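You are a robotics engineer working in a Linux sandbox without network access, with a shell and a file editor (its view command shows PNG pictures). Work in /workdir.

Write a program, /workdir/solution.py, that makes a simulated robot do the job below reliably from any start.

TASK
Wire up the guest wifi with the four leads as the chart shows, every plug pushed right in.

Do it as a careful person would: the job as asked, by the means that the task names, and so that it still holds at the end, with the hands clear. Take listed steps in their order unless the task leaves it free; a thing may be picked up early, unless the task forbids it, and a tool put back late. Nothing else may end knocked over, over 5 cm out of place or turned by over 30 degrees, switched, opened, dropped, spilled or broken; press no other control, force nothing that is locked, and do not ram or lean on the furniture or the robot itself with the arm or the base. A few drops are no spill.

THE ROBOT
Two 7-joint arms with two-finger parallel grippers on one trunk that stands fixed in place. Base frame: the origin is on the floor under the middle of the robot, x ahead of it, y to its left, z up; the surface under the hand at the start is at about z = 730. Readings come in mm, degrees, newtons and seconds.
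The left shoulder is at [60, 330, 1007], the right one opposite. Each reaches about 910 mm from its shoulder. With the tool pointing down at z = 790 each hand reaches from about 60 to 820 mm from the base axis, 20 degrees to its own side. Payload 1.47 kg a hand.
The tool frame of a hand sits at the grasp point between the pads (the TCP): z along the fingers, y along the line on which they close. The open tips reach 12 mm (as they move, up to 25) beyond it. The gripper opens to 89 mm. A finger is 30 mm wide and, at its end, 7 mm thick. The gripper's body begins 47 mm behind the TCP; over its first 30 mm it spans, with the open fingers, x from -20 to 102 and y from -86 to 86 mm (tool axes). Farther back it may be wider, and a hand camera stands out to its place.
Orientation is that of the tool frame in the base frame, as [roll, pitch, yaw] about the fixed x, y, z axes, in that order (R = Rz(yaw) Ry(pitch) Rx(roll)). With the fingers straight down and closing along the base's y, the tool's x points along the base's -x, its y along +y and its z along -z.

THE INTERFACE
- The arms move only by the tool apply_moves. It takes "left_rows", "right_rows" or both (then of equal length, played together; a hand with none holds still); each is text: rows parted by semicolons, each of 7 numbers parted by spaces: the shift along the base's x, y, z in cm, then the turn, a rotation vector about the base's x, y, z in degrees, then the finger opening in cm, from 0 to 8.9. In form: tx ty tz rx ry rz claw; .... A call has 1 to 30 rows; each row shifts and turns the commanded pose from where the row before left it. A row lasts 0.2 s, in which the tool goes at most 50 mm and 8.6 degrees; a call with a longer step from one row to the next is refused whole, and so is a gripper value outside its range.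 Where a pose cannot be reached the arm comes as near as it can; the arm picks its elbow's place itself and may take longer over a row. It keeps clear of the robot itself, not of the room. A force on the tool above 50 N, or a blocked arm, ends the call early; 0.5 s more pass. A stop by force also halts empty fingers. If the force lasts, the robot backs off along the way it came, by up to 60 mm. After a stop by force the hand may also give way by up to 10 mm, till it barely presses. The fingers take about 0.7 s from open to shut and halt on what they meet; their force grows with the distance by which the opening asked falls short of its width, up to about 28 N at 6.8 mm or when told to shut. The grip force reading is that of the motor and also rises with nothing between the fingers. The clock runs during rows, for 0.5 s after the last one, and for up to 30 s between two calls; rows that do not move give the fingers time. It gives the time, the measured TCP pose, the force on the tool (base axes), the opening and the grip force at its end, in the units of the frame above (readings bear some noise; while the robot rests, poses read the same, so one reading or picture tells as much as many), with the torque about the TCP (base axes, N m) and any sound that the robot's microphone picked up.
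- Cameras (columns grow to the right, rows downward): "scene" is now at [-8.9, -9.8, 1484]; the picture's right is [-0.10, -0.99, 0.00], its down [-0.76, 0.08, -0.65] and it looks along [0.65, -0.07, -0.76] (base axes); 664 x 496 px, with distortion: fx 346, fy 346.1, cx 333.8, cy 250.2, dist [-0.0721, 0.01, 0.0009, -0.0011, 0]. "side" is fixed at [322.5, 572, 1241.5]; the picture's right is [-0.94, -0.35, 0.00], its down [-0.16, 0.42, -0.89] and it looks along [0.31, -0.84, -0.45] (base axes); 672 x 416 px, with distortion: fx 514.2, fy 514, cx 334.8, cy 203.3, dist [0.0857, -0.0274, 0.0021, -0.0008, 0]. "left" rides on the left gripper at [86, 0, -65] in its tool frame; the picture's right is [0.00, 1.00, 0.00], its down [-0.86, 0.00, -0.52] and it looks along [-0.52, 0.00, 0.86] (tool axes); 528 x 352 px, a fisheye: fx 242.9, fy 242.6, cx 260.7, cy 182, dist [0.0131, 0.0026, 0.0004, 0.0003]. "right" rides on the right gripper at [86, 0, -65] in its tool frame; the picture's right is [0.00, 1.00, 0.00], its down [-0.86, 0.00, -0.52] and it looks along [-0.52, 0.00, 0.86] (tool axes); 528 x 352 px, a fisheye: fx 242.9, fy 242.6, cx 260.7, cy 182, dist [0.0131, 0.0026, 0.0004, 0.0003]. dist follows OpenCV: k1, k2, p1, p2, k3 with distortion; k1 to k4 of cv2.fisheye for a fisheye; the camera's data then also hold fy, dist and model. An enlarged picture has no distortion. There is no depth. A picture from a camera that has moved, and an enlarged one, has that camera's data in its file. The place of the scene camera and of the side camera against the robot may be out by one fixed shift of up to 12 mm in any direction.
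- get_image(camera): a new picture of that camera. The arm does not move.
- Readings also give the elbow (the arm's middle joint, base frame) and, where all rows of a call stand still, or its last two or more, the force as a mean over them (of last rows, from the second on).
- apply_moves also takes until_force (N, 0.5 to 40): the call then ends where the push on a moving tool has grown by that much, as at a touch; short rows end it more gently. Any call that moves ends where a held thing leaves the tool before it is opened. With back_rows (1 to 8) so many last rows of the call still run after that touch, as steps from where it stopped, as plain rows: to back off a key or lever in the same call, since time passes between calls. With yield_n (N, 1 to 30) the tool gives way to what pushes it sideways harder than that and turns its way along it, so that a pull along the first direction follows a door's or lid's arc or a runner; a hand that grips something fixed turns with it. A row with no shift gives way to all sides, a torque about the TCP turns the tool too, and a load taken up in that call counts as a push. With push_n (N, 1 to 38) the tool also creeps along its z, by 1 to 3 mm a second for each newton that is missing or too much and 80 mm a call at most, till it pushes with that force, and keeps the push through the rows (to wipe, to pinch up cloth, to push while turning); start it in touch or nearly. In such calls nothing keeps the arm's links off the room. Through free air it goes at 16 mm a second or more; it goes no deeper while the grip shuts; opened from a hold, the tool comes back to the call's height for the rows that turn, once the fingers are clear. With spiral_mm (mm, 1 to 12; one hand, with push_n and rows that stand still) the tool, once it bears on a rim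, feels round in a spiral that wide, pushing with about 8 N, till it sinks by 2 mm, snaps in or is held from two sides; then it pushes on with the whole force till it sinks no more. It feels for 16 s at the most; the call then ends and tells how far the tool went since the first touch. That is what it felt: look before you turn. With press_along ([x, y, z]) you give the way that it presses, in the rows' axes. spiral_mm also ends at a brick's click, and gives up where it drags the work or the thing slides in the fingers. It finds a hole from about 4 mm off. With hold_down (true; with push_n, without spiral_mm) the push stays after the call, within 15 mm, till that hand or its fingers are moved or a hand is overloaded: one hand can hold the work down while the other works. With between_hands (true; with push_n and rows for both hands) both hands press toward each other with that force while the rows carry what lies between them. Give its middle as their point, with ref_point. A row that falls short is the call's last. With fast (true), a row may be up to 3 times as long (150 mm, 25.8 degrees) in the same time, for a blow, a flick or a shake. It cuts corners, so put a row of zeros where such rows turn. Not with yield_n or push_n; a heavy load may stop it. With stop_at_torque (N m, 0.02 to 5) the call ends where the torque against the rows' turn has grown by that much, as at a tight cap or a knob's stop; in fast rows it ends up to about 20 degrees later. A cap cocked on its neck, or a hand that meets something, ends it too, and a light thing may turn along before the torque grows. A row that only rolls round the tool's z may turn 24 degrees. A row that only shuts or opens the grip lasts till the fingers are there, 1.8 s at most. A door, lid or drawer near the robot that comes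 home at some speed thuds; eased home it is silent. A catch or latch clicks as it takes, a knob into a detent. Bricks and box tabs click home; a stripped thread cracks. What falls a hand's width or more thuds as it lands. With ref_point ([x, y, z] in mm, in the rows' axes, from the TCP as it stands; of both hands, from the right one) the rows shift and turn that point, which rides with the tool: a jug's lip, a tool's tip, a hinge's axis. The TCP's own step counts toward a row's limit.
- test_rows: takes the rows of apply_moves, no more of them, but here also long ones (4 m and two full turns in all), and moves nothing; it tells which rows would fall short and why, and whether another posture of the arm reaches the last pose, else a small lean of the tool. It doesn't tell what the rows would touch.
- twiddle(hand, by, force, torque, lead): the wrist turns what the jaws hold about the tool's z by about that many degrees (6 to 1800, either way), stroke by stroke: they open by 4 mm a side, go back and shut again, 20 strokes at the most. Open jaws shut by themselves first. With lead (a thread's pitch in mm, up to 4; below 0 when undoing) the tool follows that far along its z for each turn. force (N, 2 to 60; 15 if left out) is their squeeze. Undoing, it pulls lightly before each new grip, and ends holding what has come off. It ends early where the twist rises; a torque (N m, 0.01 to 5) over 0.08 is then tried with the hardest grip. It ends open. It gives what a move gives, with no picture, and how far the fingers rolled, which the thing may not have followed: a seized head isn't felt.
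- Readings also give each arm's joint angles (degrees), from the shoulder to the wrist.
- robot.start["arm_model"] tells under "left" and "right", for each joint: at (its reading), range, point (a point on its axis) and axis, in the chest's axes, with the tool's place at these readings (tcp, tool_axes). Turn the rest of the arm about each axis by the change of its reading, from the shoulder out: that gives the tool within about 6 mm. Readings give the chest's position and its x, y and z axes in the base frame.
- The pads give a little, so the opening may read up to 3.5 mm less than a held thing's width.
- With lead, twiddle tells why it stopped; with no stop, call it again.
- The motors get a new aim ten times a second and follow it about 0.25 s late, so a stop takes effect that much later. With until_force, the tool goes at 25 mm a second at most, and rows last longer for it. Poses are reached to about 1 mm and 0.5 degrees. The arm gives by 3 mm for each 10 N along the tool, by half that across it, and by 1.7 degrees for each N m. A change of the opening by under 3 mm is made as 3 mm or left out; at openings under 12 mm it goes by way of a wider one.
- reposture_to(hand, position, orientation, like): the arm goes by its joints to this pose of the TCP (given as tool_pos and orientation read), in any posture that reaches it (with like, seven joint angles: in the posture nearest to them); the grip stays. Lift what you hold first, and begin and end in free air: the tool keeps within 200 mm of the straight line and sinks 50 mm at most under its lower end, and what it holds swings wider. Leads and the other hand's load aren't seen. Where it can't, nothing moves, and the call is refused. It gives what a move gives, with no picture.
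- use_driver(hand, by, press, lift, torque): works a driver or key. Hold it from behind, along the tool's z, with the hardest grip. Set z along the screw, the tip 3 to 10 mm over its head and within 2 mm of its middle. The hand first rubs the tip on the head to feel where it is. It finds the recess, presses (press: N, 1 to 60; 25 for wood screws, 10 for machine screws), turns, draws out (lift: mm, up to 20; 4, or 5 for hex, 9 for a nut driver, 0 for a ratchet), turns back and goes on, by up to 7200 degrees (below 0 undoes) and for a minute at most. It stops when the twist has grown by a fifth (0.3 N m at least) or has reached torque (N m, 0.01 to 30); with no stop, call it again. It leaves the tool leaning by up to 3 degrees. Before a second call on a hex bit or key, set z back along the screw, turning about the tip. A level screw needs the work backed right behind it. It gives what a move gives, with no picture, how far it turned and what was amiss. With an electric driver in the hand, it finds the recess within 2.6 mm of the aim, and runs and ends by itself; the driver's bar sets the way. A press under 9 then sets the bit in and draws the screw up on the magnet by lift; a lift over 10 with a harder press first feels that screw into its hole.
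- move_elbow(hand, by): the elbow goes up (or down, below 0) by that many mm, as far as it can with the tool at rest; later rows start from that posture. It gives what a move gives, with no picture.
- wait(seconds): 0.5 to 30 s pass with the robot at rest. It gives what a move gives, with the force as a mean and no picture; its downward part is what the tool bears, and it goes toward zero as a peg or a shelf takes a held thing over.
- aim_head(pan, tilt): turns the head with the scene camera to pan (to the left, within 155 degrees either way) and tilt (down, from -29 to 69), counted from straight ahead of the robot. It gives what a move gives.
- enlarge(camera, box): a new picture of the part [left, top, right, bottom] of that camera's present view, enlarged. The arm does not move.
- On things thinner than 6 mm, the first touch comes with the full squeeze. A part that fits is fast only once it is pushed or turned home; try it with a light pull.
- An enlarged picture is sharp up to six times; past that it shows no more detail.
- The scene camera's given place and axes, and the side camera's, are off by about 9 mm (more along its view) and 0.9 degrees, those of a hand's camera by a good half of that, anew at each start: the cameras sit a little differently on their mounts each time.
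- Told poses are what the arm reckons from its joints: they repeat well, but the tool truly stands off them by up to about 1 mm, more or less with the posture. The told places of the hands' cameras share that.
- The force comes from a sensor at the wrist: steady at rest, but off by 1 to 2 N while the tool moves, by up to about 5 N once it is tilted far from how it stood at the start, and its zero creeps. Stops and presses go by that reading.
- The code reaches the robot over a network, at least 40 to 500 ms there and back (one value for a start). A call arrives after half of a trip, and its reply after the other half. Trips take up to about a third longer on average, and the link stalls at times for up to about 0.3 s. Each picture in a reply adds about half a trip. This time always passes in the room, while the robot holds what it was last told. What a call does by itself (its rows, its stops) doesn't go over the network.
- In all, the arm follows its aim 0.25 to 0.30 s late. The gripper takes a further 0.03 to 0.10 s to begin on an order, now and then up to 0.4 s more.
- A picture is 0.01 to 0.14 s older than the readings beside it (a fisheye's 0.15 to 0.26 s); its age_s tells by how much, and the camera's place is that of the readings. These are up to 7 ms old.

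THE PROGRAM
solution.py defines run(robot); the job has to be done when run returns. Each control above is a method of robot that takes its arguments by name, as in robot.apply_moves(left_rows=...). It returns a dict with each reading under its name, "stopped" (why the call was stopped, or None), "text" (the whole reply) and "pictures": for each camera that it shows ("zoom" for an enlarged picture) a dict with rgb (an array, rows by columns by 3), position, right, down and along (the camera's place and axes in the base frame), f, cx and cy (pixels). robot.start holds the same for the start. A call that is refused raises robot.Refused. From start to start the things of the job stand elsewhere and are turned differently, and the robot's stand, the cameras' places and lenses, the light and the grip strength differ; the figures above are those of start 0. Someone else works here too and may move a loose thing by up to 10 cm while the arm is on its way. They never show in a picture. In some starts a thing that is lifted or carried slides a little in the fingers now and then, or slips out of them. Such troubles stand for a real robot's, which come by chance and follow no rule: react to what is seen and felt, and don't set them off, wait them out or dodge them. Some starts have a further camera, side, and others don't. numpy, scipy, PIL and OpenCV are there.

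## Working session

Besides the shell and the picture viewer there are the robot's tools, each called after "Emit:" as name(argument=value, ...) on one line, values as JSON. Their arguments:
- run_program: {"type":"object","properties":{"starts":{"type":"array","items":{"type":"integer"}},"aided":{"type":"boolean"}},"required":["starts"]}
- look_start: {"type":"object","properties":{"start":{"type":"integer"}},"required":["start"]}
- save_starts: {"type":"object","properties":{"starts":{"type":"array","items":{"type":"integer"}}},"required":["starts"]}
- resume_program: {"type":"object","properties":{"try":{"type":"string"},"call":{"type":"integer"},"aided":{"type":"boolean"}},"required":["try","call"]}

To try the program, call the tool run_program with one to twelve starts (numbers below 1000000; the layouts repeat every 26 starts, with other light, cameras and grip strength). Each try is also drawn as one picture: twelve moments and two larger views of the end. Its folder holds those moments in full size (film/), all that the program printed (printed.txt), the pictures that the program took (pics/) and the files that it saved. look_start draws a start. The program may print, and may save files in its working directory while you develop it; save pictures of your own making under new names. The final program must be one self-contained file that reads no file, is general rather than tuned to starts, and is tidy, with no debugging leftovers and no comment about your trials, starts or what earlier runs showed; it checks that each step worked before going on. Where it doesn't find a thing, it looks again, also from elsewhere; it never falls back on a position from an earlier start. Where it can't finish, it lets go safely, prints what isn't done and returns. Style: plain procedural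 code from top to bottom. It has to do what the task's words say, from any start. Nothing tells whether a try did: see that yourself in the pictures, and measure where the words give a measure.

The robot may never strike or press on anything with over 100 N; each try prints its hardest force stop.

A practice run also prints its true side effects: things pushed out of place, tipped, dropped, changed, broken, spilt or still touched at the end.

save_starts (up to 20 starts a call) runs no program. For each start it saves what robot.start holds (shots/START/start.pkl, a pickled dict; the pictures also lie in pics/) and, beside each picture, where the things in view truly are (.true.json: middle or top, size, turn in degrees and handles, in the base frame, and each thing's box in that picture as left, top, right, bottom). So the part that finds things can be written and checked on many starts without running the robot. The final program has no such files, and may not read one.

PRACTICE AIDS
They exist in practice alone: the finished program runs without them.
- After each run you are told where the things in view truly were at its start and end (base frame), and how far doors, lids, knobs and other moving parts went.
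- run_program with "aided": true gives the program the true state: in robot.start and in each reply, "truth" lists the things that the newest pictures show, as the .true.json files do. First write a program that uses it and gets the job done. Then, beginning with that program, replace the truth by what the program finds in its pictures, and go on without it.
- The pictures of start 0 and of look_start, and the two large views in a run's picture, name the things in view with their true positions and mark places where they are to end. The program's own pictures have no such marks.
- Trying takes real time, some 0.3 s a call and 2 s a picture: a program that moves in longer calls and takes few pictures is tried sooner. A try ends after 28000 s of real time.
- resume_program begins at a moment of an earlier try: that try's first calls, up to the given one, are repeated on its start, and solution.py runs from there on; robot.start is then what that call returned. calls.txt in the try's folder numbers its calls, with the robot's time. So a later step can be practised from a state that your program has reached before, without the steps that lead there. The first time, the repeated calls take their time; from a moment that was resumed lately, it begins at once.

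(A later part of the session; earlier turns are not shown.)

View /workdir/v/a.png

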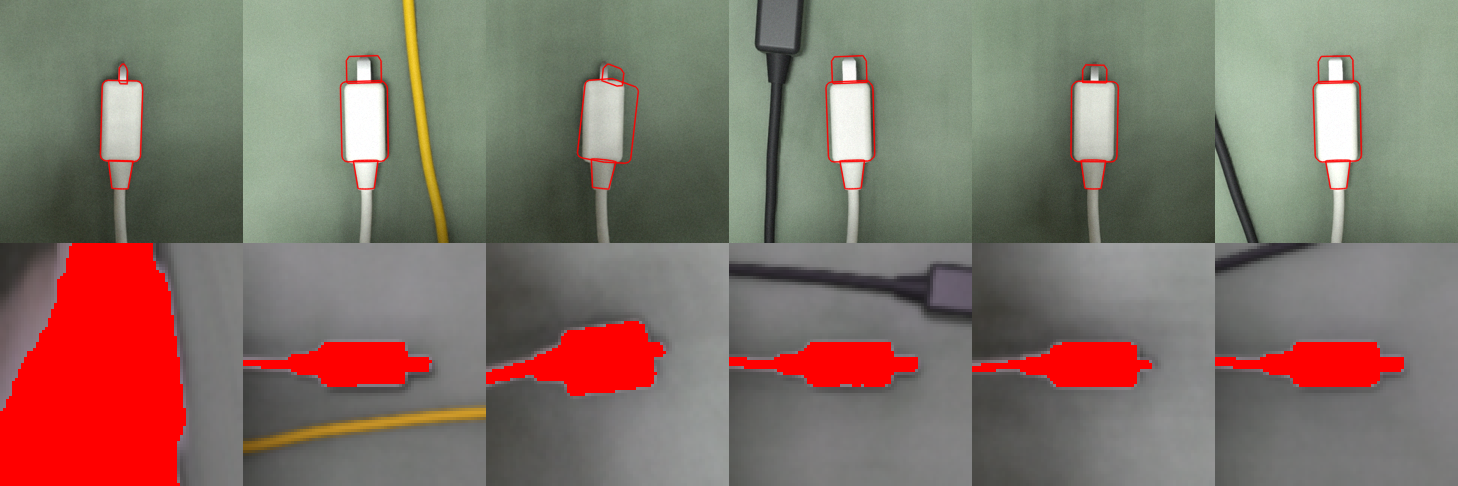

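```bash
cd /workdir && cat mk.sh && wc -l src/*.py && cat src/a_base.py
```

```text
#!/bin/bash
cd /workdir; cat src/a_base.py src/b_board.py src/c_plugs.py src/d_survey.py src/e_hand.py src/f_*.py src/$1.py src/z_dev.py 2>/dev/null > solution.py; python3 -m pyflakes solution.py 2>/dev/null; python3 -c "import ast;ast.parse(open('solution.py').read())"
  246 src/a_base.py
  163 src/b_board.py
  166 src/c_plugs.py
   86 src/d_survey.py
  327 src/e_hand.py
  213 src/f_plan.py
    8 src/m_survey.py
   46 src/m_v1.py
   17 src/m_v2.py
   21 src/m_v3.py
   58 src/m_v4.py
   44 src/m_x1.py
   49 src/m_x2.py
   46 src/m_x3.py
   76 src/m_x4.py
   18 src/r_resume.py
   29 src/z_dev.py
 1613 total
"""Wire up the guest wifi: plug the four leads into the sockets that the chart names.

Units are mm, degrees and newtons; places are in the robot's base frame.
"""
from collections import Counter
from itertools import combinations, permutations, product
from types import SimpleNamespace

import cv2
import numpy as np
from scipy.optimize import least_squares
from scipy.spatial import cKDTree
from scipy.spatial.transform import Rotation

UP = np.array([0.0, 0.0, 1.0])
TABLE = 730.0

# The boxes on their board: left and right edge along the row, brightness of front and top.
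BOXES = [(259.9, 186.9, 0.75, 1.0), (173.9, 4.4, 0.1, 0.2), (-13.1, -135.1, 0.75, 1.0), (-150.6, -252.6, 0.22, 0.35)]
BOX_TOP = TABLE + 88
SOCKET_Z = TABLE + 46
# Sockets from left to right: name, kind, place along the row.
SOCKETS = [("MODEM LAN", "network", 224.2), ("ROUTER WAN", "network", 147.4), ("ROUTER LAN 1", "network", 107.6),
           ("ROUTER LAN 2", "network", 67.8), ("ROUTER POWER", "round", 28.0), ("POWER HUB 12 V", "round", -34.7),
           ("POWER HUB 5 V", "round", -73.6), ("POWER HUB USB", "usb", -112.5),
           ("TV TUNER POWER", "small", -180.1), ("TV TUNER LAN", "network", -224.2)]
# The chart: each lead's left and right socket.
LEADS = {"blue": (0, 1), "black": (4, 5), "white": (7, 8), "yellow": (3, 9)}
WIRING = {index: lead for lead, sockets in LEADS.items() for index in sockets}
# Cable lengths from boot to boot.
CABLE = {"blue": 255.0, "black": 250.0, "white": 250.0, "yellow": 415.0}
# Metal tips: length, width, height.
TIPS = {"network": (13.0, 12.0, 8.0), "round": (10.0, 5.5, 5.5), "usb": (9.0, 12.0, 4.6), "small": (6.0, 8.4, 2.6)}

SIDE = {"left": 1, "right": -1}
FINGER_REACH = 25.0

world = SimpleNamespace()


# ---------------------------------------------------------------- geometry

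def heading_axis(heading):
    a = np.radians(heading)
    return np.array([np.cos(a), np.sin(a), 0.0])


def frame(heading, pitch=0.0, roll=0.0):
    """Axes (ahead, left, up) of a thing with that heading, nose raised by pitch."""
    return Rotation.from_euler("ZYX", [heading, -pitch, roll], degrees=True).as_matrix()


def tool_axes(heading, tilt, roll=0.0):
    """Fingers down and leaning ahead by tilt, with the hand camera on the leading side."""
    return frame(heading, 0.0, roll) @ frame(0.0, tilt) @ np.diag([1.0, -1.0, -1.0])


def heading_of(way):
    return np.degrees(np.arctan2(way[..., 1], way[..., 0]))


def wrap(angle, middle=0.0):
    return (angle - middle + 180.0) % 360.0 - 180.0 + middle


def socket_place(index, board=None):
    x, y, z, heading = world.board if board is None else board
    return np.array([x, y, z]) + SOCKETS[index][2] * heading_axis(heading + 90)


def board_coordinates(points):
    """Distance in front of the sockets, and place along their row."""
    local = (np.asarray(points) - world.board[:3]) @ frame(world.board[3])
    return -local[..., 0], local[..., 1]


def table_point(distance, along):
    """The middle of a plug that lies on the table at these board coordinates."""
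    return np.r_[world.board[:2], TABLE + 7] + frame(world.board[3]) @ [-distance, along, 0.0]


def camera_pose(pic, error=None):
    """Place and axes (right, down, along) of a picture's camera, with its mounting error taken out."""
    error = world.mount[pic["camera"]] if error is None else error
    axes = np.column_stack([pic["right"], pic["down"], pic["along"]])
    return pic["position"] + axes @ error[:3], axes @ Rotation.from_rotvec(error[3:], degrees=True).as_matrix()


def project(pic, points, error=None):
    place, axes = camera_pose(pic, error)
    x, y, z = np.moveaxis((np.asarray(points, float) - place) @ axes, -1, 0)
    k = pic.get("dist")
    if pic.get("model") == "fisheye":
        r = np.hypot(x, y) + 1e-9
        t = np.arctan2(r, z)
        gain = t * (1 + k[0] * t ** 2 + k[1] * t ** 4 + k[2] * t ** 6 + k[3] * t ** 8) / r
        a, b = x * gain, y * gain
    else:
        a, b = x / np.maximum(z, 1.0), y / np.maximum(z, 1.0)
        if k is not None:
            r2 = a * a + b * b
            gain = 1 + k[0] * r2 + k[1] * r2 ** 2 + k[4] * r2 ** 3
            a, b = (a * gain + 2 * k[2] * a * b + k[3] * (r2 + 2 * a * a),
                    b * gain + k[2] * (r2 + 2 * b * b) + 2 * k[3] * a * b)
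    return np.stack([pic["cx"] + pic["f"] * a, pic["cy"] + pic.get("fy", pic["f"]) * b], -1)


def in_picture(pic, pixels, margin=1.0):
    height, width = pic["rgb"].shape[:2]
    return ((pixels >= margin) & (pixels <= [width - 1 - margin, height - 1 - margin])).all(-1)


def sample(image, pixels):
    pixels = np.asarray(pixels, np.float32)
    flat = pixels.reshape(-1, pixels.shape[-2], 2)
    values = cv2.remap(image, flat, None, cv2.INTER_LINEAR, borderMode=cv2.BORDER_REPLICATE)
    return values.reshape(pixels.shape[:-1] + image.shape[2:])


def plane_grid(middle, across, down, half_width, half_height, scale):
    """Points of a plane, laid out as a picture with scale pixels to the mm."""
    u = np.arange(-round(half_width * scale), round(half_width * scale) + 1) / scale
    v = np.arange(-round(half_height * scale), round(half_height * scale) + 1) / scale
    return middle + u[None, :, None] * across + v[:, None, None] * down


def table_grid(distance, along, half_width, half_depth, scale):
    """Points over the table, laid out as seen from above with the board at the top."""
    right, back = heading_axis(world.board[3] - 90), heading_axis(world.board[3] + 180)
    return plane_grid(table_point(distance, along), right, back, half_width, half_depth, scale)


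def blur(image, sigma):
    return cv2.GaussianBlur(np.asarray(image, np.float32), (0, 0), sigma)


# ---------------------------------------------------------------- the robot

def call(name, **arguments):
    reply = getattr(world.robot, name)(**arguments)
    if "left_tool_pos" in reply:
        world.now = reply
    world.heard += [line for line in reply["text"].splitlines() if line.startswith("heard")]
    return reply


def tool_pose(hand):
    turn = Rotation.from_euler("xyz", world.now[hand + "_orientation"], degrees=True)
    return np.array(world.now[hand + "_tool_pos"], float), turn.as_matrix()


def force(hand):
    return np.array(world.now[hand + "_ft_force"], float)


def rows_text(rows):
    return ";".join(" ".join("%.4f" % value for value in row) for row in rows)


def rows_through(start, poses, opening, step, turn):
    rows = []
    for pose in poses:
        shift = pose[0] - start[0]
        twist = Rotation.from_matrix(pose[1] @ start[1].T).as_rotvec(degrees=True)
        count = int(max(1, np.ceil(np.linalg.norm(shift) / step), np.ceil(np.linalg.norm(twist) / turn)))
        rows += [np.r_[shift / 10 / count, twist / count, opening / 10]] * count
        start = pose
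    return rows


def move(hand, poses, opening=None, step=40.0, turn=8.4, rest=0, **options):
    """Take a hand through poses (place, axes). True if it got to the last one without a stop."""
    opening = world.opening[hand] = world.opening[hand] if opening is None else opening
    rows = rows_through(world.aim[hand], poses, opening, step, turn)
    rows += [np.r_[np.zeros(6), opening / 10]] * rest
    goal = poses[-1] if poses else world.aim[hand]
    for first in range(0, len(rows), 30):
        if call("apply_moves", **{hand + "_rows": rows_text(rows[first:first + 30])}, **options)["stopped"]:
            world.aim[hand] = tool_pose(hand)
            return False
    place, axes = tool_pose(hand)
    arrived = np.linalg.norm(place - goal[0]) < 3 + 0.4 * np.linalg.norm(force(hand))
    arrived = arrived and Rotation.from_matrix(axes @ goal[1].T).magnitude() < np.radians(4)
    world.aim[hand] = goal if arrived else (place, axes)
    return arrived


def shift(hand, by, **options):
    return move(hand, [(world.aim[hand][0] + by, world.aim[hand][1])], **options)


def park(hand):
    """Put an arm beside the work, in a posture that leaves the wrist free to turn both ways."""
    side = SIDE[hand]
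    place, axes = np.array([430.0, 430.0 * side - 30.0, 960.0]), tool_axes(0.0, 10.0)
    posture = [-10.0, 0.0, -10.0, 140.0, 0.0, 35.0, -15.0 * side]
    for _ in range(2):
        try:
            call("reposture_to", hand=hand, position=place.tolist(), like=posture,
                 orientation=Rotation.from_matrix(axes).as_euler("xyz", degrees=True).tolist())
            break
        except world.robot.Refused:
            move(hand, [(place, axes)])
    world.aim[hand] = tool_pose(hand)


def present_view(camera):
    """The camera's data for its whole picture as it stands now."""
    view = dict(world.views[camera])
    if camera in SIDE:
        place, axes = tool_pose(camera)
        view["position"] = place + axes @ view["position"]
        for key in ("right", "down", "along"):
            view[key] = axes @ view[key]
    return view


def look(camera, points):
    """An enlarged picture that holds the points."""
    view = present_view(camera)
    pixels = project(view, points).reshape(-1, 2)
    size = np.array(view["rgb"].shape[1::-1])
    low = np.clip(pixels.min(0), 0, size - 60)
    high = np.clip(pixels.max(0), low + 60, size)
    reply = call("enlarge", camera=camera, box=[int(value) for value in np.r_[low, high]])
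    return dict(reply["pictures"]["zoom"], camera=camera)


def begin(robot):
    world.robot, world.now = robot, robot.start
    world.aim = {hand: tool_pose(hand) for hand in SIDE}
    world.opening = {hand: 89.0 for hand in SIDE}
    world.mount = {camera: np.zeros(6) for camera in ("left", "right", "scene")}
    world.miss = {hand: np.zeros(2) for hand in SIDE}    # where each hand felt the sockets, against where it saw them
    world.heard = []                                     # sounds since the sockets were last checked
    world.seated = set()                                 # sockets whose plugs are in
    world.on_side = set()                                # leads whose plugs lie on their sides
    world.right_way = Counter()                          # evidence that a lead's left plug fits its left socket
    world.tries = Counter()                              # extra cost of what has been tried before
    world.views = {}
    for hand in SIDE:
        view = world.views[hand] = dict(robot.start["pictures"][hand], camera=hand)
        place, axes = tool_pose(hand)
        view["position"] = (view["position"] - place) @ axes
        for key in ("right", "down", "along"):
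            view[key] = view[key] @ axes
```

```bash
cd /workdir && cat src/b_board.py src/c_plugs.py
```

```text
# ---------------------------------------------------------------- the board with its sockets

def board_pattern():
    """Points on the boxes (depth, along the row, height over the sockets) and their brightness."""
    points = []
    for left, right, front, top in BOXES:
        for along in np.arange(right + 5, left - 2, 8.0):
            points += [(0, along, height, front) for height in (-26, -16, 32)]
            points += [(depth, along, BOX_TOP - SOCKET_Z, top) for depth in (6, 38, 72)]
            points += [(-7, along, -32, 0.6)]
            if all(abs(along - socket[2]) > 14 for socket in SOCKETS):
                points += [(0, along, 0, front)]
    for _, _, along in SOCKETS:
        points += [(0, along + a, b, 0.55) for a in (-9, 9) for b in (-6, 0, 6)] + [(0, along, 0, 0.1)] * 3
    points = np.array(points, float)
    return points[:, :3], points[:, 3]


def match_board(pic, guess, spans, steps):
    """Search round a guess (x, y, z, heading) for the pose at which the boxes' pattern fits best."""
    points, shade = board_pattern()
    grey = np.sqrt(pic["rgb"].astype(np.float32).mean(2))
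    pixel = np.linalg.norm(np.asarray(guess[:3]) - pic["position"]) / pic["f"]
    best, spans, steps = np.array(guess, float), np.array(spans, float), np.array(steps, float)
    for _ in range(3):
        soft = blur(grey, max(0.7, 0.4 * steps[1] / pixel))
        offsets = [np.arange(-span, span + 0.01, step) for span, step in zip(spans, steps)]
        places = best[:3] + np.stack(np.meshgrid(*offsets[:3]), -1).reshape(-1, 3)
        trials = []
        for heading in best[3] + offsets[3]:
            pixels = project(pic, places[:, None] + points @ frame(heading).T)
            seen = in_picture(pic, pixels)
            count = seen.sum(1, keepdims=True) + 1e-9
            a, b = sample(soft, pixels) * seen, np.sqrt(shade) * seen
            a, b = [(v - v.sum(1, keepdims=True) / count) * seen for v in (a, b)]
            scores = (a * b).sum(1) / np.sqrt((a * a).sum(1) * (b * b).sum(1) + 1e-9) * (count[:, 0] > 90)
            trials.append((scores.max(), *places[scores.argmax()], heading))
        score, *best = max(trials)
        best, spans, steps = np.array(best), steps * (spans > 0), steps / 2.5
    return best, score


def edge_strength(image, sigma):
    soft = blur(image, sigma)
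    return np.sqrt(np.hypot(*np.gradient(soft)))


def socket_outline(kind, scale):
    grid = plane_grid(np.zeros(2), np.array([1.0, 0]), np.array([0, 1.0]), 14, 12, scale)
    u, v = np.abs(np.moveaxis(grid, -1, 0))
    _, width, height = TIPS[kind]
    plate = np.maximum(u - 11, v - 9)
    hole = np.hypot(u, v) - width / 2 if kind == "round" else np.maximum(u - width / 2, v - height / 2)
    return (np.exp(-(plate / 0.7) ** 2) + np.exp(-((hole - 0.7) / 0.8) ** 2)).astype(np.float32)


def peak(scores):
    """Highest score and its (column, row), to a fraction of a pixel."""
    _, top, _, (x, y) = cv2.minMaxLoc(scores[1:-1, 1:-1])
    lines = scores[y + 1, x:x + 3], scores[y:y + 3, x + 1]
    fine = [np.clip((a - c) / (2 * min(a - 2 * b + c, -1e-6)), -1, 1) for a, b, c in lines]
    return top, np.array([x + 1, y + 1]) + fine


def see_sockets(pic, board, reach):
    """Pixels of the empty sockets that a picture shows within reach of where the board's pose puts them."""
    scale, right, found = 4, heading_axis(board[3] - 90), {}
    grey = np.log(pic["rgb"].astype(np.float32).mean(2) + 20)
    for index, (_, kind, _) in enumerate(SOCKETS):
        middle = socket_place(index, board)
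        if not in_picture(pic, project(pic, plane_grid(middle, right, -UP, 13, 11, 0.2))).all():
            continue
        patch = sample(grey, project(pic, plane_grid(middle, right, -UP, 14 + reach, 12 + reach, scale)))
        scores = cv2.matchTemplate(edge_strength(patch, 1.5), socket_outline(kind, scale), cv2.TM_CCOEFF_NORMED)
        score, spot = peak(scores)
        u, v = spot / scale - reach
        if score > (0.35 if pic["camera"] == "scene" else 0.55):
            found[index] = project(pic, middle + u * right - v * UP)
    return found


def adjust(sightings):
    """Fit the board's pose and the cameras' mounting errors to all sockets seen."""
    cameras = list(world.mount)
    leeway = np.array([[6.0] * 3 + [0.6] * 3] * 2 + [[9.0, 9.0, 14.0] + [0.9] * 3])

    def misfit(x):
        board, mounts, sags = x[:4], x[4:22].reshape(3, 6), x[22:].reshape(-1, 3)
        terms = [(mounts / leeway).ravel(), sags.ravel() / 0.45, [(board[2] - SOCKET_Z) / 0.4]]
        for (pic, found), sag in zip(sightings, sags):
            places = np.array([socket_place(index, board) for index in found]) + sag
            off = project(pic, places, mounts[cameras.index(pic["camera"])]) - np.array(list(found.values()))
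            terms.append(off.ravel() / 0.5)
        return np.concatenate(terms)

    start = np.r_[world.board, np.ravel([world.mount[camera] for camera in cameras]), np.zeros(3 * len(sightings))]
    result = least_squares(misfit, start, loss="soft_l1", f_scale=2.0)
    world.board = result.x[:4]
    world.mount = dict(zip(cameras, result.x[4:22].reshape(3, 6)))
    note("adjust", round(result.cost, 1), len(result.fun))


def viewing_pose(target, heading, tilt, distance, slope):
    """Tool pose that puts the hand camera at that distance from a target, looking down on it by slope."""
    axes = tool_axes(heading, tilt)
    eye = target - distance * frame(heading, -slope)[:, 0]
    return eye - axes @ [86.0, 0.0, -65.0], axes


def row_points(along, half):
    """Corners of a stretch of the boxes' fronts."""
    left = heading_axis(world.board[3] + 90)
    return plane_grid(world.board[:3] + along * left, left, UP, half, 40, 0.025)


def spot_board():
    """Find the boxes with the head camera, turning the head if need be. Gives the picture with its sockets, or None."""
    for pan in (-3.0, -3.0, 15.0, -21.0):
        call("aim_head", pan=pan, tilt=48.0)
        world.views["scene"] = dict(call("get_image", camera="scene")["pictures"]["scene"], camera="scene")
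        middle = 710 * heading_axis(pan) + SOCKET_Z * UP
        pic = look("scene", plane_grid(middle, heading_axis(pan + 90), heading_axis(pan), 420, 210, 1 / 70))
        world.board, score = match_board(pic, [*middle, 0], [140, 200, 0, 24], [10, 10, 1, 3])
        if score > 0.75:
            pic = look("scene", row_points(0, 280))
            world.board, score = match_board(pic, world.board, [8, 8, 0, 2], [4, 4, 1, 1])
            found = see_sockets(pic, world.board, 6)
            note("spot", score, len(found))
            if len(found) >= 6:
                return pic, found
    return None


def sight_with_hand(hand, sightings):
    """Add four close views of the sockets on a hand's side. False if too few of them showed any."""
    side, good = SIDE[hand], 0
    for along, swing, tilt, distance, slope in ((130, 0, 60, 190, 42), (170, 25, 50, 150, 48), (30, -30, 45, 150, 52),
                                                (110, 0, 35, 140, 58), (80, 15, 50, 170, 48), (150, -15, 45, 160, 52)):
        target = world.board[:3] + side * along * heading_axis(world.board[3] + 90)
        move(hand, [viewing_pose(target, world.board[3] + side * swing, tilt, distance, slope)], rest=2)
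        pic = look(hand, row_points(side * along, 80 if good else 120))
        pose = world.board if good else match_board(pic, world.board, [36, 36, 12, 3], [6, 6, 6, 3])[0]
        found = see_sockets(pic, pose, 10)
        if len(found) >= 2:
            sightings.append((pic, found))
            adjust(sightings)
            good += 1
        if good == 4:
            break
    park(hand)
    return good >= 2


def find_board():
    """Find where the sockets are, and how the cameras sit on their mounts. False if the sockets aren't seen."""
    sightings = [spot_board()]
    if sightings[0] is None or not all(sight_with_hand(hand, sightings) for hand in SIDE):
        return False
    sightings = [(pic, see_sockets(pic, world.board, 3)) for pic, _ in sightings]
    adjust([sighting for sighting in sightings if sighting[1]])
    note("board", np.round(world.board, 2), {k: np.round(v, 1).tolist() for k, v in world.mount.items()})
    return True

# ---------------------------------------------------------------- seeing plugs

def lead_masks(tint):
    """Which lead each pixel belongs to, from its colour relative to the table's."""
    red, green, blue = np.moveaxis(np.log(tint + 0.02), -1, 0)
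    neutral = np.abs(red - blue) < 0.3
    return {"blue": blue - red > 0.7,
            "black": neutral & (np.maximum(red, blue) < -0.55) & (green < (red + blue) / 2),
            "white": neutral & (np.minimum(red, blue) > 0.12) & (green < (red + blue) / 2 - 0.04),
            "yellow": (red - blue > 1.1) & (green - red > -0.5)}


def lead_contrast(pic, lead, sigma):
    """A picture in which that lead is bright and what lies round it is dark; with no lead, log colours."""
    if lead is None:
        return blur(np.log(pic["rgb"] + 12.0), sigma)
    red, green, blue = np.moveaxis(pic["rgb"] / pic["mat"], -1, 0)
    if lead in ("blue", "yellow"):
        return blur((blue - red if lead == "blue" else red - blue) / (red + blue + 0.3), sigma)
    shade = np.sqrt((red + green + blue) / 3)
    return blur((shade if lead == "white" else -shade) + 1.5 * (red + blue - 2 * green) / (red + green + blue + 0.5), sigma)


def drop(inside, beyond):
    """How strong an edge is between two samples of a contrast picture."""
    return inside - beyond if inside.ndim == 2 else np.linalg.norm(inside - beyond, axis=-1) / 2


def pixels_per_mm(pic, place):
    return pic["f"] / np.linalg.norm(place - pic["position"])


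def rounded_box(middle, half, radius):
    ball = np.array([frame(h, p)[:, 0] for h in (0, 30, 60, 90) for p in (0, 30, 60)] + [UP])
    signs = np.array(np.meshgrid(*[[-1, 1]] * 3)).reshape(3, -1).T
    return (signs[:, None] * (np.array(half) - radius + radius * ball)).reshape(-1, 3) + middle


def tip_length(index):
    return TIPS[SOCKETS[index][1]][0]


def plug_pose(index, depth):
    """Pose of a plug whose tip is that deep in a socket."""
    axes = frame(world.board[3])
    return socket_place(index) + (depth - 14 - tip_length(index)) * axes[:, 0], axes


def plug_parts(kind):
    """Point clouds of a plug's body, boot and tip, about the middle of its body."""
    angles = np.radians(np.arange(0, 360, 20))
    ring = np.column_stack([0 * angles, np.cos(angles), np.sin(angles)])
    section = ring if kind == "round" else np.array([[0, a, b] for a in (-1, 1) for b in (-1, 1)])
    length, *size = TIPS[kind]
    half = np.r_[0, size] / 2
    tip = [section * (half - less) + [14 + ahead, 0, 0] for ahead, less in ((0, 0), (length - 1.5, 0), (length, 0.9))]
    return rounded_box(0, [14, 8, 7], 2), np.r_[4.5 * ring - [14, 0, 0], 3 * ring - [24, 0, 0]], np.concatenate(tip)


def outline(pic, plug, with_tip=False):
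    """Points, a mm apart, on the visible silhouette of a plug's parts, and their outward normals in the picture."""
    scale, parts = pixels_per_mm(pic, plug.place), plug_parts(plug.kind)
    hulls = [cv2.convexHull(project(pic, plug.place + part @ plug.axes.T).astype(np.float32)) for part in parts]
    points, normals = [], []
    for number, cloud in enumerate(parts[:3 if with_tip else 2]):
        pixels = project(pic, plug.place + cloud @ plug.axes.T)
        order = cv2.convexHull(pixels.astype(np.float32), returnPoints=False).ravel()
        order = np.r_[order, order[0]]
        steps = np.diff(pixels[order], axis=0)
        run = np.r_[0, np.cumsum(np.linalg.norm(steps, axis=1))]
        marks = np.arange(0, run[-1], scale)
        on_part = np.column_stack([np.interp(marks, run, column) for column in cloud[order].T])
        outward = steps[np.searchsorted(run, marks, "right") - 1] @ [[0, -1], [1, 0]]
        hiding = hulls[:number] + hulls[number + 1:] if number < 2 else []
        for point, normal, pixel in zip(on_part, outward, project(pic, plug.place + on_part @ plug.axes.T)):
            if point[0] > -23 and all(cv2.pointPolygonTest(hull, tuple(pixel), True) < -0.7 * scale for hull in hiding):
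                points.append(point)
                normals.append(normal / np.linalg.norm(normal))
    return np.reshape(points, (-1, 3)), np.reshape(normals, (-1, 2))


def changed(plug, **values):
    return SimpleNamespace(**dict(vars(plug), **values))


def moved(plug, by, turn):
    """A plug shifted and turned along its own axes."""
    axes = plug.axes @ Rotation.from_rotvec(turn, degrees=True).as_matrix()
    return changed(plug, place=plug.place + plug.axes @ by, axes=axes)


def search_plug(pic, plug, shifts, turns):
    """Of these shifts and turns, the one that lays a plug's outline on the most edges."""
    scale = pixels_per_mm(pic, plug.place)
    contrast = lead_contrast(pic, plug.lead, 0.4 * scale)
    trials = []
    for turn in turns:
        turned = moved(plug, np.zeros(3), turn)
        points, normals = outline(pic, turned)
        pixels = project(pic, (plug.place + shifts @ plug.axes.T)[:, None] + points @ turned.axes.T)
        across = 0.8 * scale * normals
        scores = np.tanh(drop(sample(contrast, pixels - across), sample(contrast, pixels + across)) / 0.25).mean(1)
        trials.append((scores.max(), moved(plug, shifts[scores.argmax()], turn)))
    return max(trials, key=lambda trial: trial[0])[1]


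def fit_plug(pic, plug, leeway, reaches):
    """Fit a plug's outline to a picture. leeway: how far it may shift and turn along its own axes.

    Gives the fitted plug and the share of its outline that lies on edges.
    """
    scale = pixels_per_mm(pic, plug.place)
    contrast = lead_contrast(pic, plug.lead, max(0.8, 0.2 * scale))

    def misfit(x):
        trial = moved(plug, x[:3], x[3:])
        off = ((project(pic, trial.place + points @ trial.axes.T) - edges) * normals).sum(1) / scale
        return np.r_[off * weights / 0.3, x / leeway]

    x, share = np.zeros(6), 0.0
    for reach in reaches:
        trial = moved(plug, x[:3], x[3:])
        points, normals = outline(pic, trial)
        offsets = np.linspace(-reach, reach, 61)
        lines = project(pic, trial.place + points @ trial.axes.T)[:, None] + scale * offsets[:, None] * normals[:, None]
        across = 0.2 * scale * normals[:, None]
        drops = drop(sample(contrast, lines - across), sample(contrast, lines + across)) / 0.4
        best = np.arange(len(points)), (drops * (1 - 0.3 * (offsets / reach) ** 2)).argmax(1)
        edges = lines[best]
        weights = np.clip(drops[best] / 0.2, 0, 1) * in_picture(pic, edges, scale)
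        result = least_squares(misfit, x, loss="cauchy", f_scale=max(1.0, reach / 1.5), x_scale=leeway)
        x, share = result.x, np.mean((weights > 0.3) & (np.abs(result.fun[:-6]) < 1.5 * weights))
    return moved(plug, x[:3], x[3:]), share


def tip_fit(pic, plug, kind):
    """How well that kind of tip fits what the picture shows at the plug's front."""
    contrast, scale = lead_contrast(pic, None, 1.0), pixels_per_mm(pic, plug.place)
    points, normals = outline(pic, changed(plug, kind=kind), with_tip=True)
    on_tip = points[:, 0] > 15
    pixels, across = project(pic, plug.place + points[on_tip] @ plug.axes.T)[None], 0.7 * scale * normals[on_tip]
    return np.tanh(drop(sample(contrast, pixels - across), sample(contrast, pixels + across)) / 0.2).mean()


def spot_plugs(grid, masks):
    """Plugs in a map of the table with a pixel to the mm: thick lumps with a cable leaving them."""
    plugs = []
    for lead, mask in masks.items():
        mask = mask.astype(np.uint8)
        whole = cv2.morphologyEx(mask, cv2.MORPH_CLOSE, cv2.getStructuringElement(cv2.MORPH_ELLIPSE, (5, 5)))
        lumps = cv2.morphologyEx(whole, cv2.MORPH_OPEN, cv2.getStructuringElement(cv2.MORPH_ELLIPSE, (11, 11)))
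        _, _, sizes, middles = cv2.connectedComponentsWithStats(lumps)
        near = blur(mask, 1.5)
        near[[0, -1]] = near[:, [0, -1]] = 0
        for size, middle in zip(sizes[1:], middles[1:]):
            if not 170 < size[4] < 1300 or max(size[2:4]) > 60:
                continue
            angles = np.radians(np.arange(0, 360, 4))
            ways = np.column_stack([np.cos(angles), np.sin(angles)])
            tails = sample(near, middle + ways[:, None] * np.arange(12, 38)[:, None]).mean(1)
            place, behind = sample(grid.astype(np.float32), [middle, middle + 20 * ways[tails.argmax()]])
            if tails.max() > 0.35:
                plugs.append(SimpleNamespace(lead=lead, kind=SOCKETS[LEADS[lead][0]][1], place=place.astype(float),
                                             axes=frame(heading_of(place - behind))))
    return plugs
```

```bash
cd /workdir && cat src/d_survey.py src/e_hand.py
```

```text
# ---------------------------------------------------------------- looking over the table

def map_table(pics, grid):
    """The colours of a plane, relative to the table's, from the pictures that show it. Notes the table's colour."""
    top, seen = np.zeros(grid.shape, np.float32), np.zeros(grid.shape[:2], bool)
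    for pic in pics:
        pixels = project(pic, grid)
        inside = in_picture(pic, pixels)
        colours = sample(pic["rgb"].astype(np.float32), pixels)[inside]
        green = colours[colours[:, 1] > np.maximum(colours[:, 0], colours[:, 2]) * 1.03]
        pic["mat"] = np.median(green if len(green) > 0.15 * len(colours) else colours, axis=0)
        top[inside & ~seen] = (colours / pic["mat"])[~seen[inside]]
        seen |= inside
    top[~seen] = 1.0
    return blur(top, 0.7)


def pieces_of(mask):
    """The pixels of each longer piece of a mask."""
    count, labels, sizes, _ = cv2.connectedComponentsWithStats(mask.astype(np.uint8))
    return [np.argwhere(labels == label) for label in range(1, count) if max(sizes[label, 2:4]) > 24 and sizes[label, 4] > 80]


def lying_on(masks):
    """Pairs of leads of which the first lies across the second, and so cuts it in two."""
    pairs = set()
    for lower, mask in masks.items():
        for one, other in combinations([piece for piece in pieces_of(mask) if len(piece) > 150], 2):
            gaps, nearest = cKDTree(one).query(other)
            if gaps.min() < 45:
                line = np.linspace(one[nearest[gaps.argmin()]], other[gaps.argmin()], 20).round().astype(int)
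                pairs |= {(upper, lower) for upper in masks if upper != lower and masks[upper][tuple(line.T)].mean() > 0.2}
    return pairs


def read_table(grid, by_hand):
    """The leads' masks and the lying plugs, from pictures of the table's two halves by the head or by the hands."""
    pics, plugs = [], []
    for hand, along in (("right", -160), ("left", 200)):
        if by_hand:
            move(hand, [viewing_pose(table_point(200, along), world.board[3], 20, 400, 75)], rest=2)
        pics.append(look(hand if by_hand else "scene", table_grid(200, along, 220, 210, 1 / 10)))
        if by_hand:
            park(hand)
    masks = lead_masks(map_table(pics, grid))
    for plug in spot_plugs(grid, masks):
        pic = min(pics, key=lambda pic: abs(project(pic, plug.place)[0] / pic["rgb"].shape[1] - 0.5))
        plug, share = fit_plug(pic, plug, [5, 5, 0.3, 2, 1, 15], [5, 3, 2, 2])
        if share > 0.35:
            plugs.append(changed(plug, share=share))
    return masks, plugs


def survey():
    """The loose plugs, and where each lead lies. If the head misses a plug, the hands look for it too."""
    grid = table_grid(215, 20, 350, 197, 1)
    masks, plugs = read_table(grid, by_hand=False)
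    world.cables = {lead: np.array([grid[row, column, :2] for piece in pieces_of(mask) for row, column in piece]).reshape(-1, 2)
                    for lead, mask in masks.items()}
    world.crossings = lying_on(masks)
    count = Counter([plug.lead for plug in plugs] + [WIRING[index] for index in world.seated])
    if any(count[lead] < 2 for lead in LEADS):
        note("NOTE", "handsurvey", dict(count))
        for plug in read_table(grid, by_hand=True)[1]:
            if all(other.lead != plug.lead or np.linalg.norm(other.place - plug.place) > 25 for other in plugs):
                plugs.append(plug)
    return plugs


def plug_gaps():
    """The sockets that the head camera shows with their plugs, and how far each plug stands out of its socket."""
    grid, gaps = table_grid(10, 0, 280, 90, 1 / 5), {}
    pic = look("scene", grid)
    map_table([pic], grid[-14:])
    for index, lead in WIRING.items():
        home, axes = plug_pose(index, tip_length(index))
        plug = SimpleNamespace(lead=lead, kind=SOCKETS[index][1], place=home, axes=axes)
        plug = search_plug(pic, plug, np.arange(-tip_length(index), 2.1)[:, None] * heading_axis(0), [np.zeros(3)])
        plug, share = fit_plug(pic, plug, [3, 0.7, 0.1, 0.5, 0.5, 1], [2, 1.5])
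        if share > 0.32:
            plug, _ = fit_plug(pic, changed(plug, lead=None), [3, 0.7, 0.1, 0.5, 0.5, 1], [2, 1.5])
            gaps[index] = (home - plug.place) @ axes[:, 0]
        note("gap", index, index in world.seated, share, gaps.get(index))
    return gaps

# ---------------------------------------------------------------- handling plugs

PLUG_OPENING = 25.0
CARRY_HEIGHT = SOCKET_Z + 24
INSERT_TILTS = (10, 18, 25)
# The hand round a plug: half width across the jaws, half width along them, height over the finger tips.
HAND_SHAPE = [(19.5, 15, 0), (19.5, 15, 14), (26, 15, 16), (26, 15, 40), (36, 15, 48), (45, 15, 55), (55, 15, 63),
              (64, 15, 70), (64, 20, 78), (52, 25, 90), (52, 25, 130)]


def grip_pose(tilt, roll=0.0, backward=0.0, gap=7.0):
    """The tool's pose in the frame of a lying plug, the fingers on the table and gap behind the plug's front."""
    axes = frame(backward) @ tool_axes(0.0, tilt, roll)
    lowest = 15 * abs(axes[2, 0]) + (PLUG_OPENING / 2 + 7) * abs(axes[2, 1])
    tip = np.array([14 - gap - 15 * abs(axes[0, 0]), 0.0, lowest - 7])
    tip[1] = -tip[2] * axes[2, 1] / axes[1, 1]
    return tip - FINGER_REACH * axes[:, 2], axes


def with_grip(place, axes, grip):
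    return place + axes @ grip[0], axes @ grip[1]


def held_pose(hand, grip):
    place, axes = tool_pose(hand)
    axes = axes @ grip[1].T
    return place - axes @ grip[0], axes


def clear_of_boxes(pose):
    corners = [[a * deep, b * wide, FINGER_REACH - high] for wide, deep, high in HAND_SHAPE for a in (-1, 1) for b in (-1, 1)]
    points = pose[0] + np.array(corners + [[102, -25, -47], [102, 25, -47]]) @ pose[1].T
    distance, along = board_coordinates(points)
    hit = ((distance < 4) & (points[:, 2] < BOX_TOP + 3)) | ((distance < 15) & (points[:, 2] < TABLE + 15))
    return not (hit & (np.abs(along) < 285)).any()


def stretch(hand, pose):
    """Distance from the shoulder to the wrist, as a share of the arm's length."""
    wrist = pose[0] - 247 * pose[1][:, 2] - [60.0, 330.0 * SIDE[hand], 1007.0]
    return np.hypot(np.hypot(*wrist[:2]) - 76, wrist[2]) / 649


def reach_cost(reach, tilt):
    return reach + 8 * max(reach - 0.85, 0) + tilt / 20


def wrist_turn(hand, place, heading):
    return abs(heading - heading_of(place - [60.0, 330.0 * SIDE[hand], 0.0]))


def swing_path(start, goal, turn, step):
    """Poses from start to goal, which turn about the vertical by turn on the way."""
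    rest = Rotation.from_matrix(frame(-turn) @ goal[1] @ start[1].T).as_rotvec()
    return [(start[0] + part * (goal[0] - start[0]),
             frame(part * turn) @ Rotation.from_rotvec(part * rest).as_matrix() @ start[1])
            for part in np.linspace(0, 1, int(abs(turn) / step) + 2)[1:]]


def carry_path(place, heading, goal, goal_heading, height, step):
    """Plug poses on a level way to a goal: the cable's end goes straight, and the hand keeps off the boxes."""
    tails = [spot - 24 * heading_axis(angle) for spot, angle in ((place, heading), (goal, goal_heading))]
    corners = np.array([[27, 8, 0], [27, -8, 0], [-23, 22, 0], [-23, -22, 0], [8, 22, 0], [8, -22, 0]])
    poses = []
    for part in np.linspace(0, 1, int(max(abs(goal_heading - heading), np.linalg.norm(goal - place) / 3) / step) + 2):
        axes = frame(heading + part * (goal_heading - heading))
        middle = np.r_[(tails[0] + part * (tails[1] - tails[0]) + 24 * axes[:, 0])[:2], height]
        nearest = board_coordinates(middle + corners @ axes.T)[0].min()
        poses.append((middle - max(0.0, 14 - nearest) * heading_axis(world.board[3]), axes))
    return poses


def settle(hand, pose):
    """Nudge the tool until it reads the pose."""
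    for _ in range(2):
        off = pose[0] - tool_pose(hand)[0]
        if np.linalg.norm(off) < 0.55:
            break
        move(hand, [(world.aim[hand][0] + 0.7 * off, pose[1])], rest=1)


def holding(hand):
    return 12.5 < world.now[hand + "_opening"] < 21


def let_go(hand):
    """Open the fingers and draw them out upward. If they catch on a cable, they step aside and try again."""
    move(hand, [], PLUG_OPENING, rest=3)
    shift(hand, -20 * world.aim[hand][1][:, 2], step=5, until_force=8)
    for way in (90, -90, -90, 180, 0, 0):
        shift(hand, max(0.0, 865 - world.aim[hand][0][2]) * UP, step=5, until_force=6)
        if not world.now["stopped"]:
            break
        note("NOTE", "hooked", force(hand))
        shift(hand, -20 * UP, step=5, until_force=5)
        shift(hand, 25 * world.aim[hand][1] @ heading_axis(way), step=5, until_force=5)
    else:
        shift(hand, 250 * UP, step=5, until_force=38)
    shift(hand, max(0.0, 895 - world.aim[hand][0][2]) * UP, step=20)


def inspect(plan):
    """Look straight down on the plan's plug with the hand camera. Gives the plug as seen, or None."""
    hand, plug = plan.hand, plan.plug
    view = viewing_pose(plug.place, plan.heading + plan.backward, 22, 220, 90)
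    if not move(hand, swing_path(world.aim[hand], view, plan.heading + plan.backward, 8), PLUG_OPENING, rest=2):
        return None
    grid = plane_grid(plug.place, plug.axes[:, 1], plug.axes[:, 0], 55, 55, 1)
    world.note = dict(plug=vars(plug))  # dev
    pic = look(hand, grid[::110, ::110])
    map_table([pic], grid)
    shifts = plane_grid(np.zeros(3), heading_axis(0), heading_axis(90), 14, 14, 1).reshape(-1, 3)
    near = search_plug(pic, plug, shifts, np.arange(-12, 13, 4)[:, None] * UP)
    found, share = fit_plug(pic, near, [5, 5, 0.3, 2, 1, 15], [3, 2, 1.5, 1])
    mask = lead_masks(map_table([pic], plane_grid(found.place, found.axes[:, 0], found.axes[:, 1], 40, 40, 1)))[plug.lead]
    behind, ahead = mask[38:43, 14:25].mean(), mask[38:43, 56:67].mean()
    note("inspect", plug.lead, found.kind, (found.place - plug.place) @ plug.axes, heading_of(found.axes[:, 0]), behind, ahead, share)
    if share < 0.5 or ahead > behind + 0.2:
        return None
    left, right = (tip_fit(pic, found, SOCKETS[index][1]) for index in LEADS[plug.lead])
    world.right_way[plug.lead] += (left - right) * plug.side * share
    return found


def reach_down(plan, plug):
    """Lower the open fingers round a plug until they touch. Gives how high over the table, or None if too high."""
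    hand, axes = plan.hand, frame(plan.heading)
    low, tool = with_grip(np.r_[plug.place[:2], TABLE + 7], axes, plan.grip)
    down = tool[:, 2] * [0, 0, 1] + tool[:, 2] @ axes[:, 1] * axes[:, 1]
    down /= -down[2]
    if not (move(hand, [(low - 90 * down, tool)]) and move(hand, [(low - 20 * down, tool)], step=5, until_force=6)):
        note("blocked", world.now["stopped"], tool_pose(hand)[0] - low)
        return None
    settle(hand, (low - 20 * down, tool))
    if shift(hand, 12 * down, step=2.5, until_force=4):
        shift(hand, 12 * down, step=0.9, until_force=3)
    height = tool_pose(hand)[0][2] - low[2]
    note("touch", tool_pose(hand)[0] - low, force(hand))
    return height if height < 6.5 else None


def pick(plan, plug):
    """Close the fingers on a lying plug. Gives the tool's pose in the plug's frame, or None."""
    hand, place, axes = plan.hand, np.r_[plug.place[:2], TABLE + 7], frame(plan.heading)
    low, tool = with_grip(place, axes, plan.grip)
    height = reach_down(plan, plug)
    if height is None:
        return None
    for attempt, raised in enumerate(sorted({max(height, 0.0) + 0.8, max(height + 0.8, 5.0)})):
        if attempt:
            move(hand, [], PLUG_OPENING, rest=3)
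        move(hand, [(np.r_[world.aim[hand][0][:2], low[2] + raised], tool)], rest=2)
        move(hand, [], 0.0, rest=3)
        note("closed", world.now[hand + "_opening"], world.now[hand + "_gripper_force"], tool_pose(hand)[0] - low, force(hand))
        if world.now[hand + "_opening"] < (16.6 if plan.roll == 0 else 20.0):
            break
    offset = (tool_pose(hand)[0] - place) @ axes
    return ((offset if plan.roll else offset * [1, 0, 1]), plan.grip[1]) if holding(hand) else None


def press(hand, grip, index, zero, entered=False):
    """Push the held plug straight ahead into a socket, giving way to what presses it sideways.

    Gives "in" once it has snapped in and stands at its stop, "rim" if it bears on the rim, else "stuck".
    """
    mouth, axes = plug_pose(index, 0)
    length, heard, first, hardest = tip_length(index), len(world.heard), None, 0.0
    step, turn = np.array([3.5, 0.0, 0.0]), np.zeros(3)
    for _ in range(30):
        aim, tool = world.aim[hand]
        pivot = held_pose(hand, grip)[0] + (14 + length) * axes[:, 0] - tool_pose(hand)[0]
        twist = Rotation.from_rotvec(turn).as_matrix()
        goal = aim + axes @ step + pivot - twist @ pivot, twist @ tool
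        move(hand, [goal], rest=2)
        if world.now["stopped"] is None:
            world.aim[hand] = goal
        place, stance = held_pose(hand, grip)
        felt = (force(hand) - zero) @ axes
        depth, push = (place - mouth) @ axes[:, 0], -felt[0]
        note("push", (place + (14 + length) * (stance[:, 0] - axes[:, 0]) - mouth) @ axes, felt, (world.aim[hand][0] - tool_pose(hand)[0]) @ axes, Rotation.from_matrix(stance).as_rotvec(degrees=True), world.heard[heard:])
        snapped = any("snap" in line for line in world.heard[heard:])
        if snapped and push > min(hardest + 6, 33):
            break
        hardest = hardest if snapped else max(hardest, push)
        first = depth if first is None and push > 2 else first
        if push > 12 and depth < 2.5 and depth - first < 0.55 and not (snapped or entered):
            return "rim"
        if push > (35 if entered else 39) or depth > length + 6 or world.now["stopped"] or not holding(hand):
            break
        ahead = 2.2 if np.hypot(*felt[1:]) < 3 + 0.15 * push else 0.6
        lift = 0.45 * ahead * (push > 2)
        step = np.array([ahead, 0.2 * felt[1], 0.3 * felt[2] + lift])
        turn = Rotation.from_matrix(axes @ stance.T).as_rotvec() * (push > 2)
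    return "in" if snapped else "stuck"


def relax(hand, grip):
    """Take the push off the held plug."""
    place = held_pose(hand, grip)[0]
    move(hand, [with_grip(place - 0.5 * heading_axis(world.board[3]), frame(world.board[3]), grip)], step=3, rest=1)


def push_in(hand, grip, index):
    """Feel for the socket round where it should be, and push the plug home. True once it has snapped in."""
    move(hand, [], rest=3)
    zero = force(hand)
    place, axes = plug_pose(index, -4)
    for offset in 2.2 * np.array([[0, 0], [0, 1], [0, -1], [1, 0], [-1, 0], [1, 1], [-1, 1], [1, -1], [-1, -1]]):
        front = with_grip(place + axes[:, 1:] @ (offset + world.miss[hand]), axes, grip)
        move(hand, [front], step=4, rest=1)
        settle(hand, front)
        result = press(hand, grip, index, zero)
        note("PRESS", index, offset, result)
        relax(hand, grip)
        off = (held_pose(hand, grip)[0] - place) @ axes
        if result == "in":
            world.miss[hand] += 0.7 * (off[1:] - world.miss[hand]) * [1, 0]
            return True
        shift(hand, -(off[0] + 2) * axes[:, 0], step=2)
        if result == "stuck" or not holding(hand):
            break
    return False


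def push_home(index, gap):
    """Take hold of a plug that stands in its socket, and press it to its stop. False if the fingers find none."""
    pose = plug_pose(index, tip_length(index) - max(gap, 0.0))
    hand, tilt = min(product(SIDE, INSERT_TILTS),
                     key=lambda way: reach_cost(stretch(way[0], with_grip(*pose, grip_pose(way[1]))), way[1]))
    grip = grip_pose(tilt)
    place, axes = with_grip(*pose, grip)
    found = move(hand, [(place + 110 * UP, axes)], PLUG_OPENING) and move(hand, [(place, axes)], step=5, until_force=6)
    if found:
        move(hand, [], rest=3)
        zero = force(hand)
        move(hand, [], 0.0, rest=3)
        found = holding(hand)
    note("HOME", index, gap, hand, tilt, found, world.now[hand + "_opening"], force(hand))
    if found:
        press(hand, grip, index, zero, entered=True)
        relax(hand, grip)
    let_go(hand)
    park(hand)
    return found


def carry(plan, grip, goal, heading, height):
    """Take the held plug along a level way. False if it was lost or the cable held it back."""
    path = carry_path(held_pose(plan.hand, grip)[0], plan.heading, goal, heading, height, 8)
    arrived = move(plan.hand, [with_grip(*pose, grip) for pose in path], step=25, until_force=6)
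    plan.heading = wrap(heading_of(held_pose(plan.hand, grip)[1][:, 0]), (plan.heading + heading) / 2)
    note("carried", arrived, (world.now["stopped"] or "")[:70], force(plan.hand), world.now[plan.hand + "_opening"], world.now[plan.hand + "_joint angles"])
    return arrived and holding(plan.hand)


def set_down(hand, grip):
    """Lower the held plug onto the table; if it meets something on the way, try again a little farther out."""
    for last in (False, False, True):
        above = held_pose(hand, grip)[0][2] - TABLE - 7
        if shift(hand, -max(above - 10, 0) * UP, step=5, until_force=4):
            shift(hand, -min(above, 10) * UP, step=1.5, until_force=3)
        note("down", held_pose(hand, grip)[0] - [0, 0, TABLE + 7])
        if last or held_pose(hand, grip)[0][2] < TABLE + 15:
            return
        shift(hand, 10 * UP - 22 * heading_axis(world.board[3]), step=5, until_force=6)


def put_aside(plan, grip, height):
    """Lay the held plug on its spot, rolled over if the plan says so."""
    hand = plan.hand
    if holding(hand) and carry(plan, grip, *plan.spot, height) and plan.tumble:
        place, axes = held_pose(hand, grip)
        move(hand, [with_grip(place, axes @ frame(0, 0, part * plan.tumble), grip) for part in np.arange(1, 11) / 10], step=25)
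        world.on_side.discard(plan.plug.lead)
    if holding(hand):
        set_down(hand, grip)


def insert(plan, grip):
    """Take the held plug to its socket and push it home; if that fails, lay it down again."""
    hand, front = plan.hand, plug_pose(plan.plug.index, -24)
    ready = carry(plan, grip, front[0], world.board[3], CARRY_HEIGHT)
    ready = ready and move(hand, [with_grip(*front, grip)], step=5, until_force=6) and holding(hand)
    if ready and push_in(hand, grip, plan.plug.index):
        world.seated.add(plan.plug.index)
        return True
    put_aside(plan, grip, CARRY_HEIGHT)
    return False


def tug(plan):
    """Pinch a lead by its cable and draw it a little way, to free its plug."""
    hand = plan.hand
    above = with_grip(plan.plug.place + 130 * UP, frame(plan.heading), plan.grip)
    over = move(hand, swing_path(world.aim[hand], above, plan.heading + plan.backward, 8), PLUG_OPENING)
    if over and reach_down(plan, plan.plug) is not None:
        shift(hand, 0.8 * UP, rest=1)
        move(hand, [], 0.0, rest=3)
        note("closed", world.now[hand + "_opening"])
        if world.now[hand + "_opening"] > 1.5:
            shift(hand, 6 * UP, step=5, until_force=6)
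            shift(hand, plan.spot[0] - plan.plug.place, step=5, until_force=6)
    let_go(hand)


def work(plan):
    """Carry out a plan. True if it went as planned."""
    if plan.action == "tug":
        tug(plan)
        return False
    hand, plug, done = plan.hand, inspect(plan), False
    if plug is None:
        return False
    plan.heading = wrap(heading_of(plug.axes[:, 0]), plan.heading)
    grip = pick(plan, plug)
    if grip is not None:
        width = world.now[hand + "_opening"]
        if plan.roll == 0:
            (world.on_side.add if width < 14.8 else world.on_side.discard)(plug.lead)
        if plan.action == "insert" and abs(width - 16) < 0.6:
            done = insert(plan, grip)
        else:
            put_aside(plan, grip, plan.height)
            done = plan.action != "insert" and holding(hand)
    let_go(hand)
    return done
```

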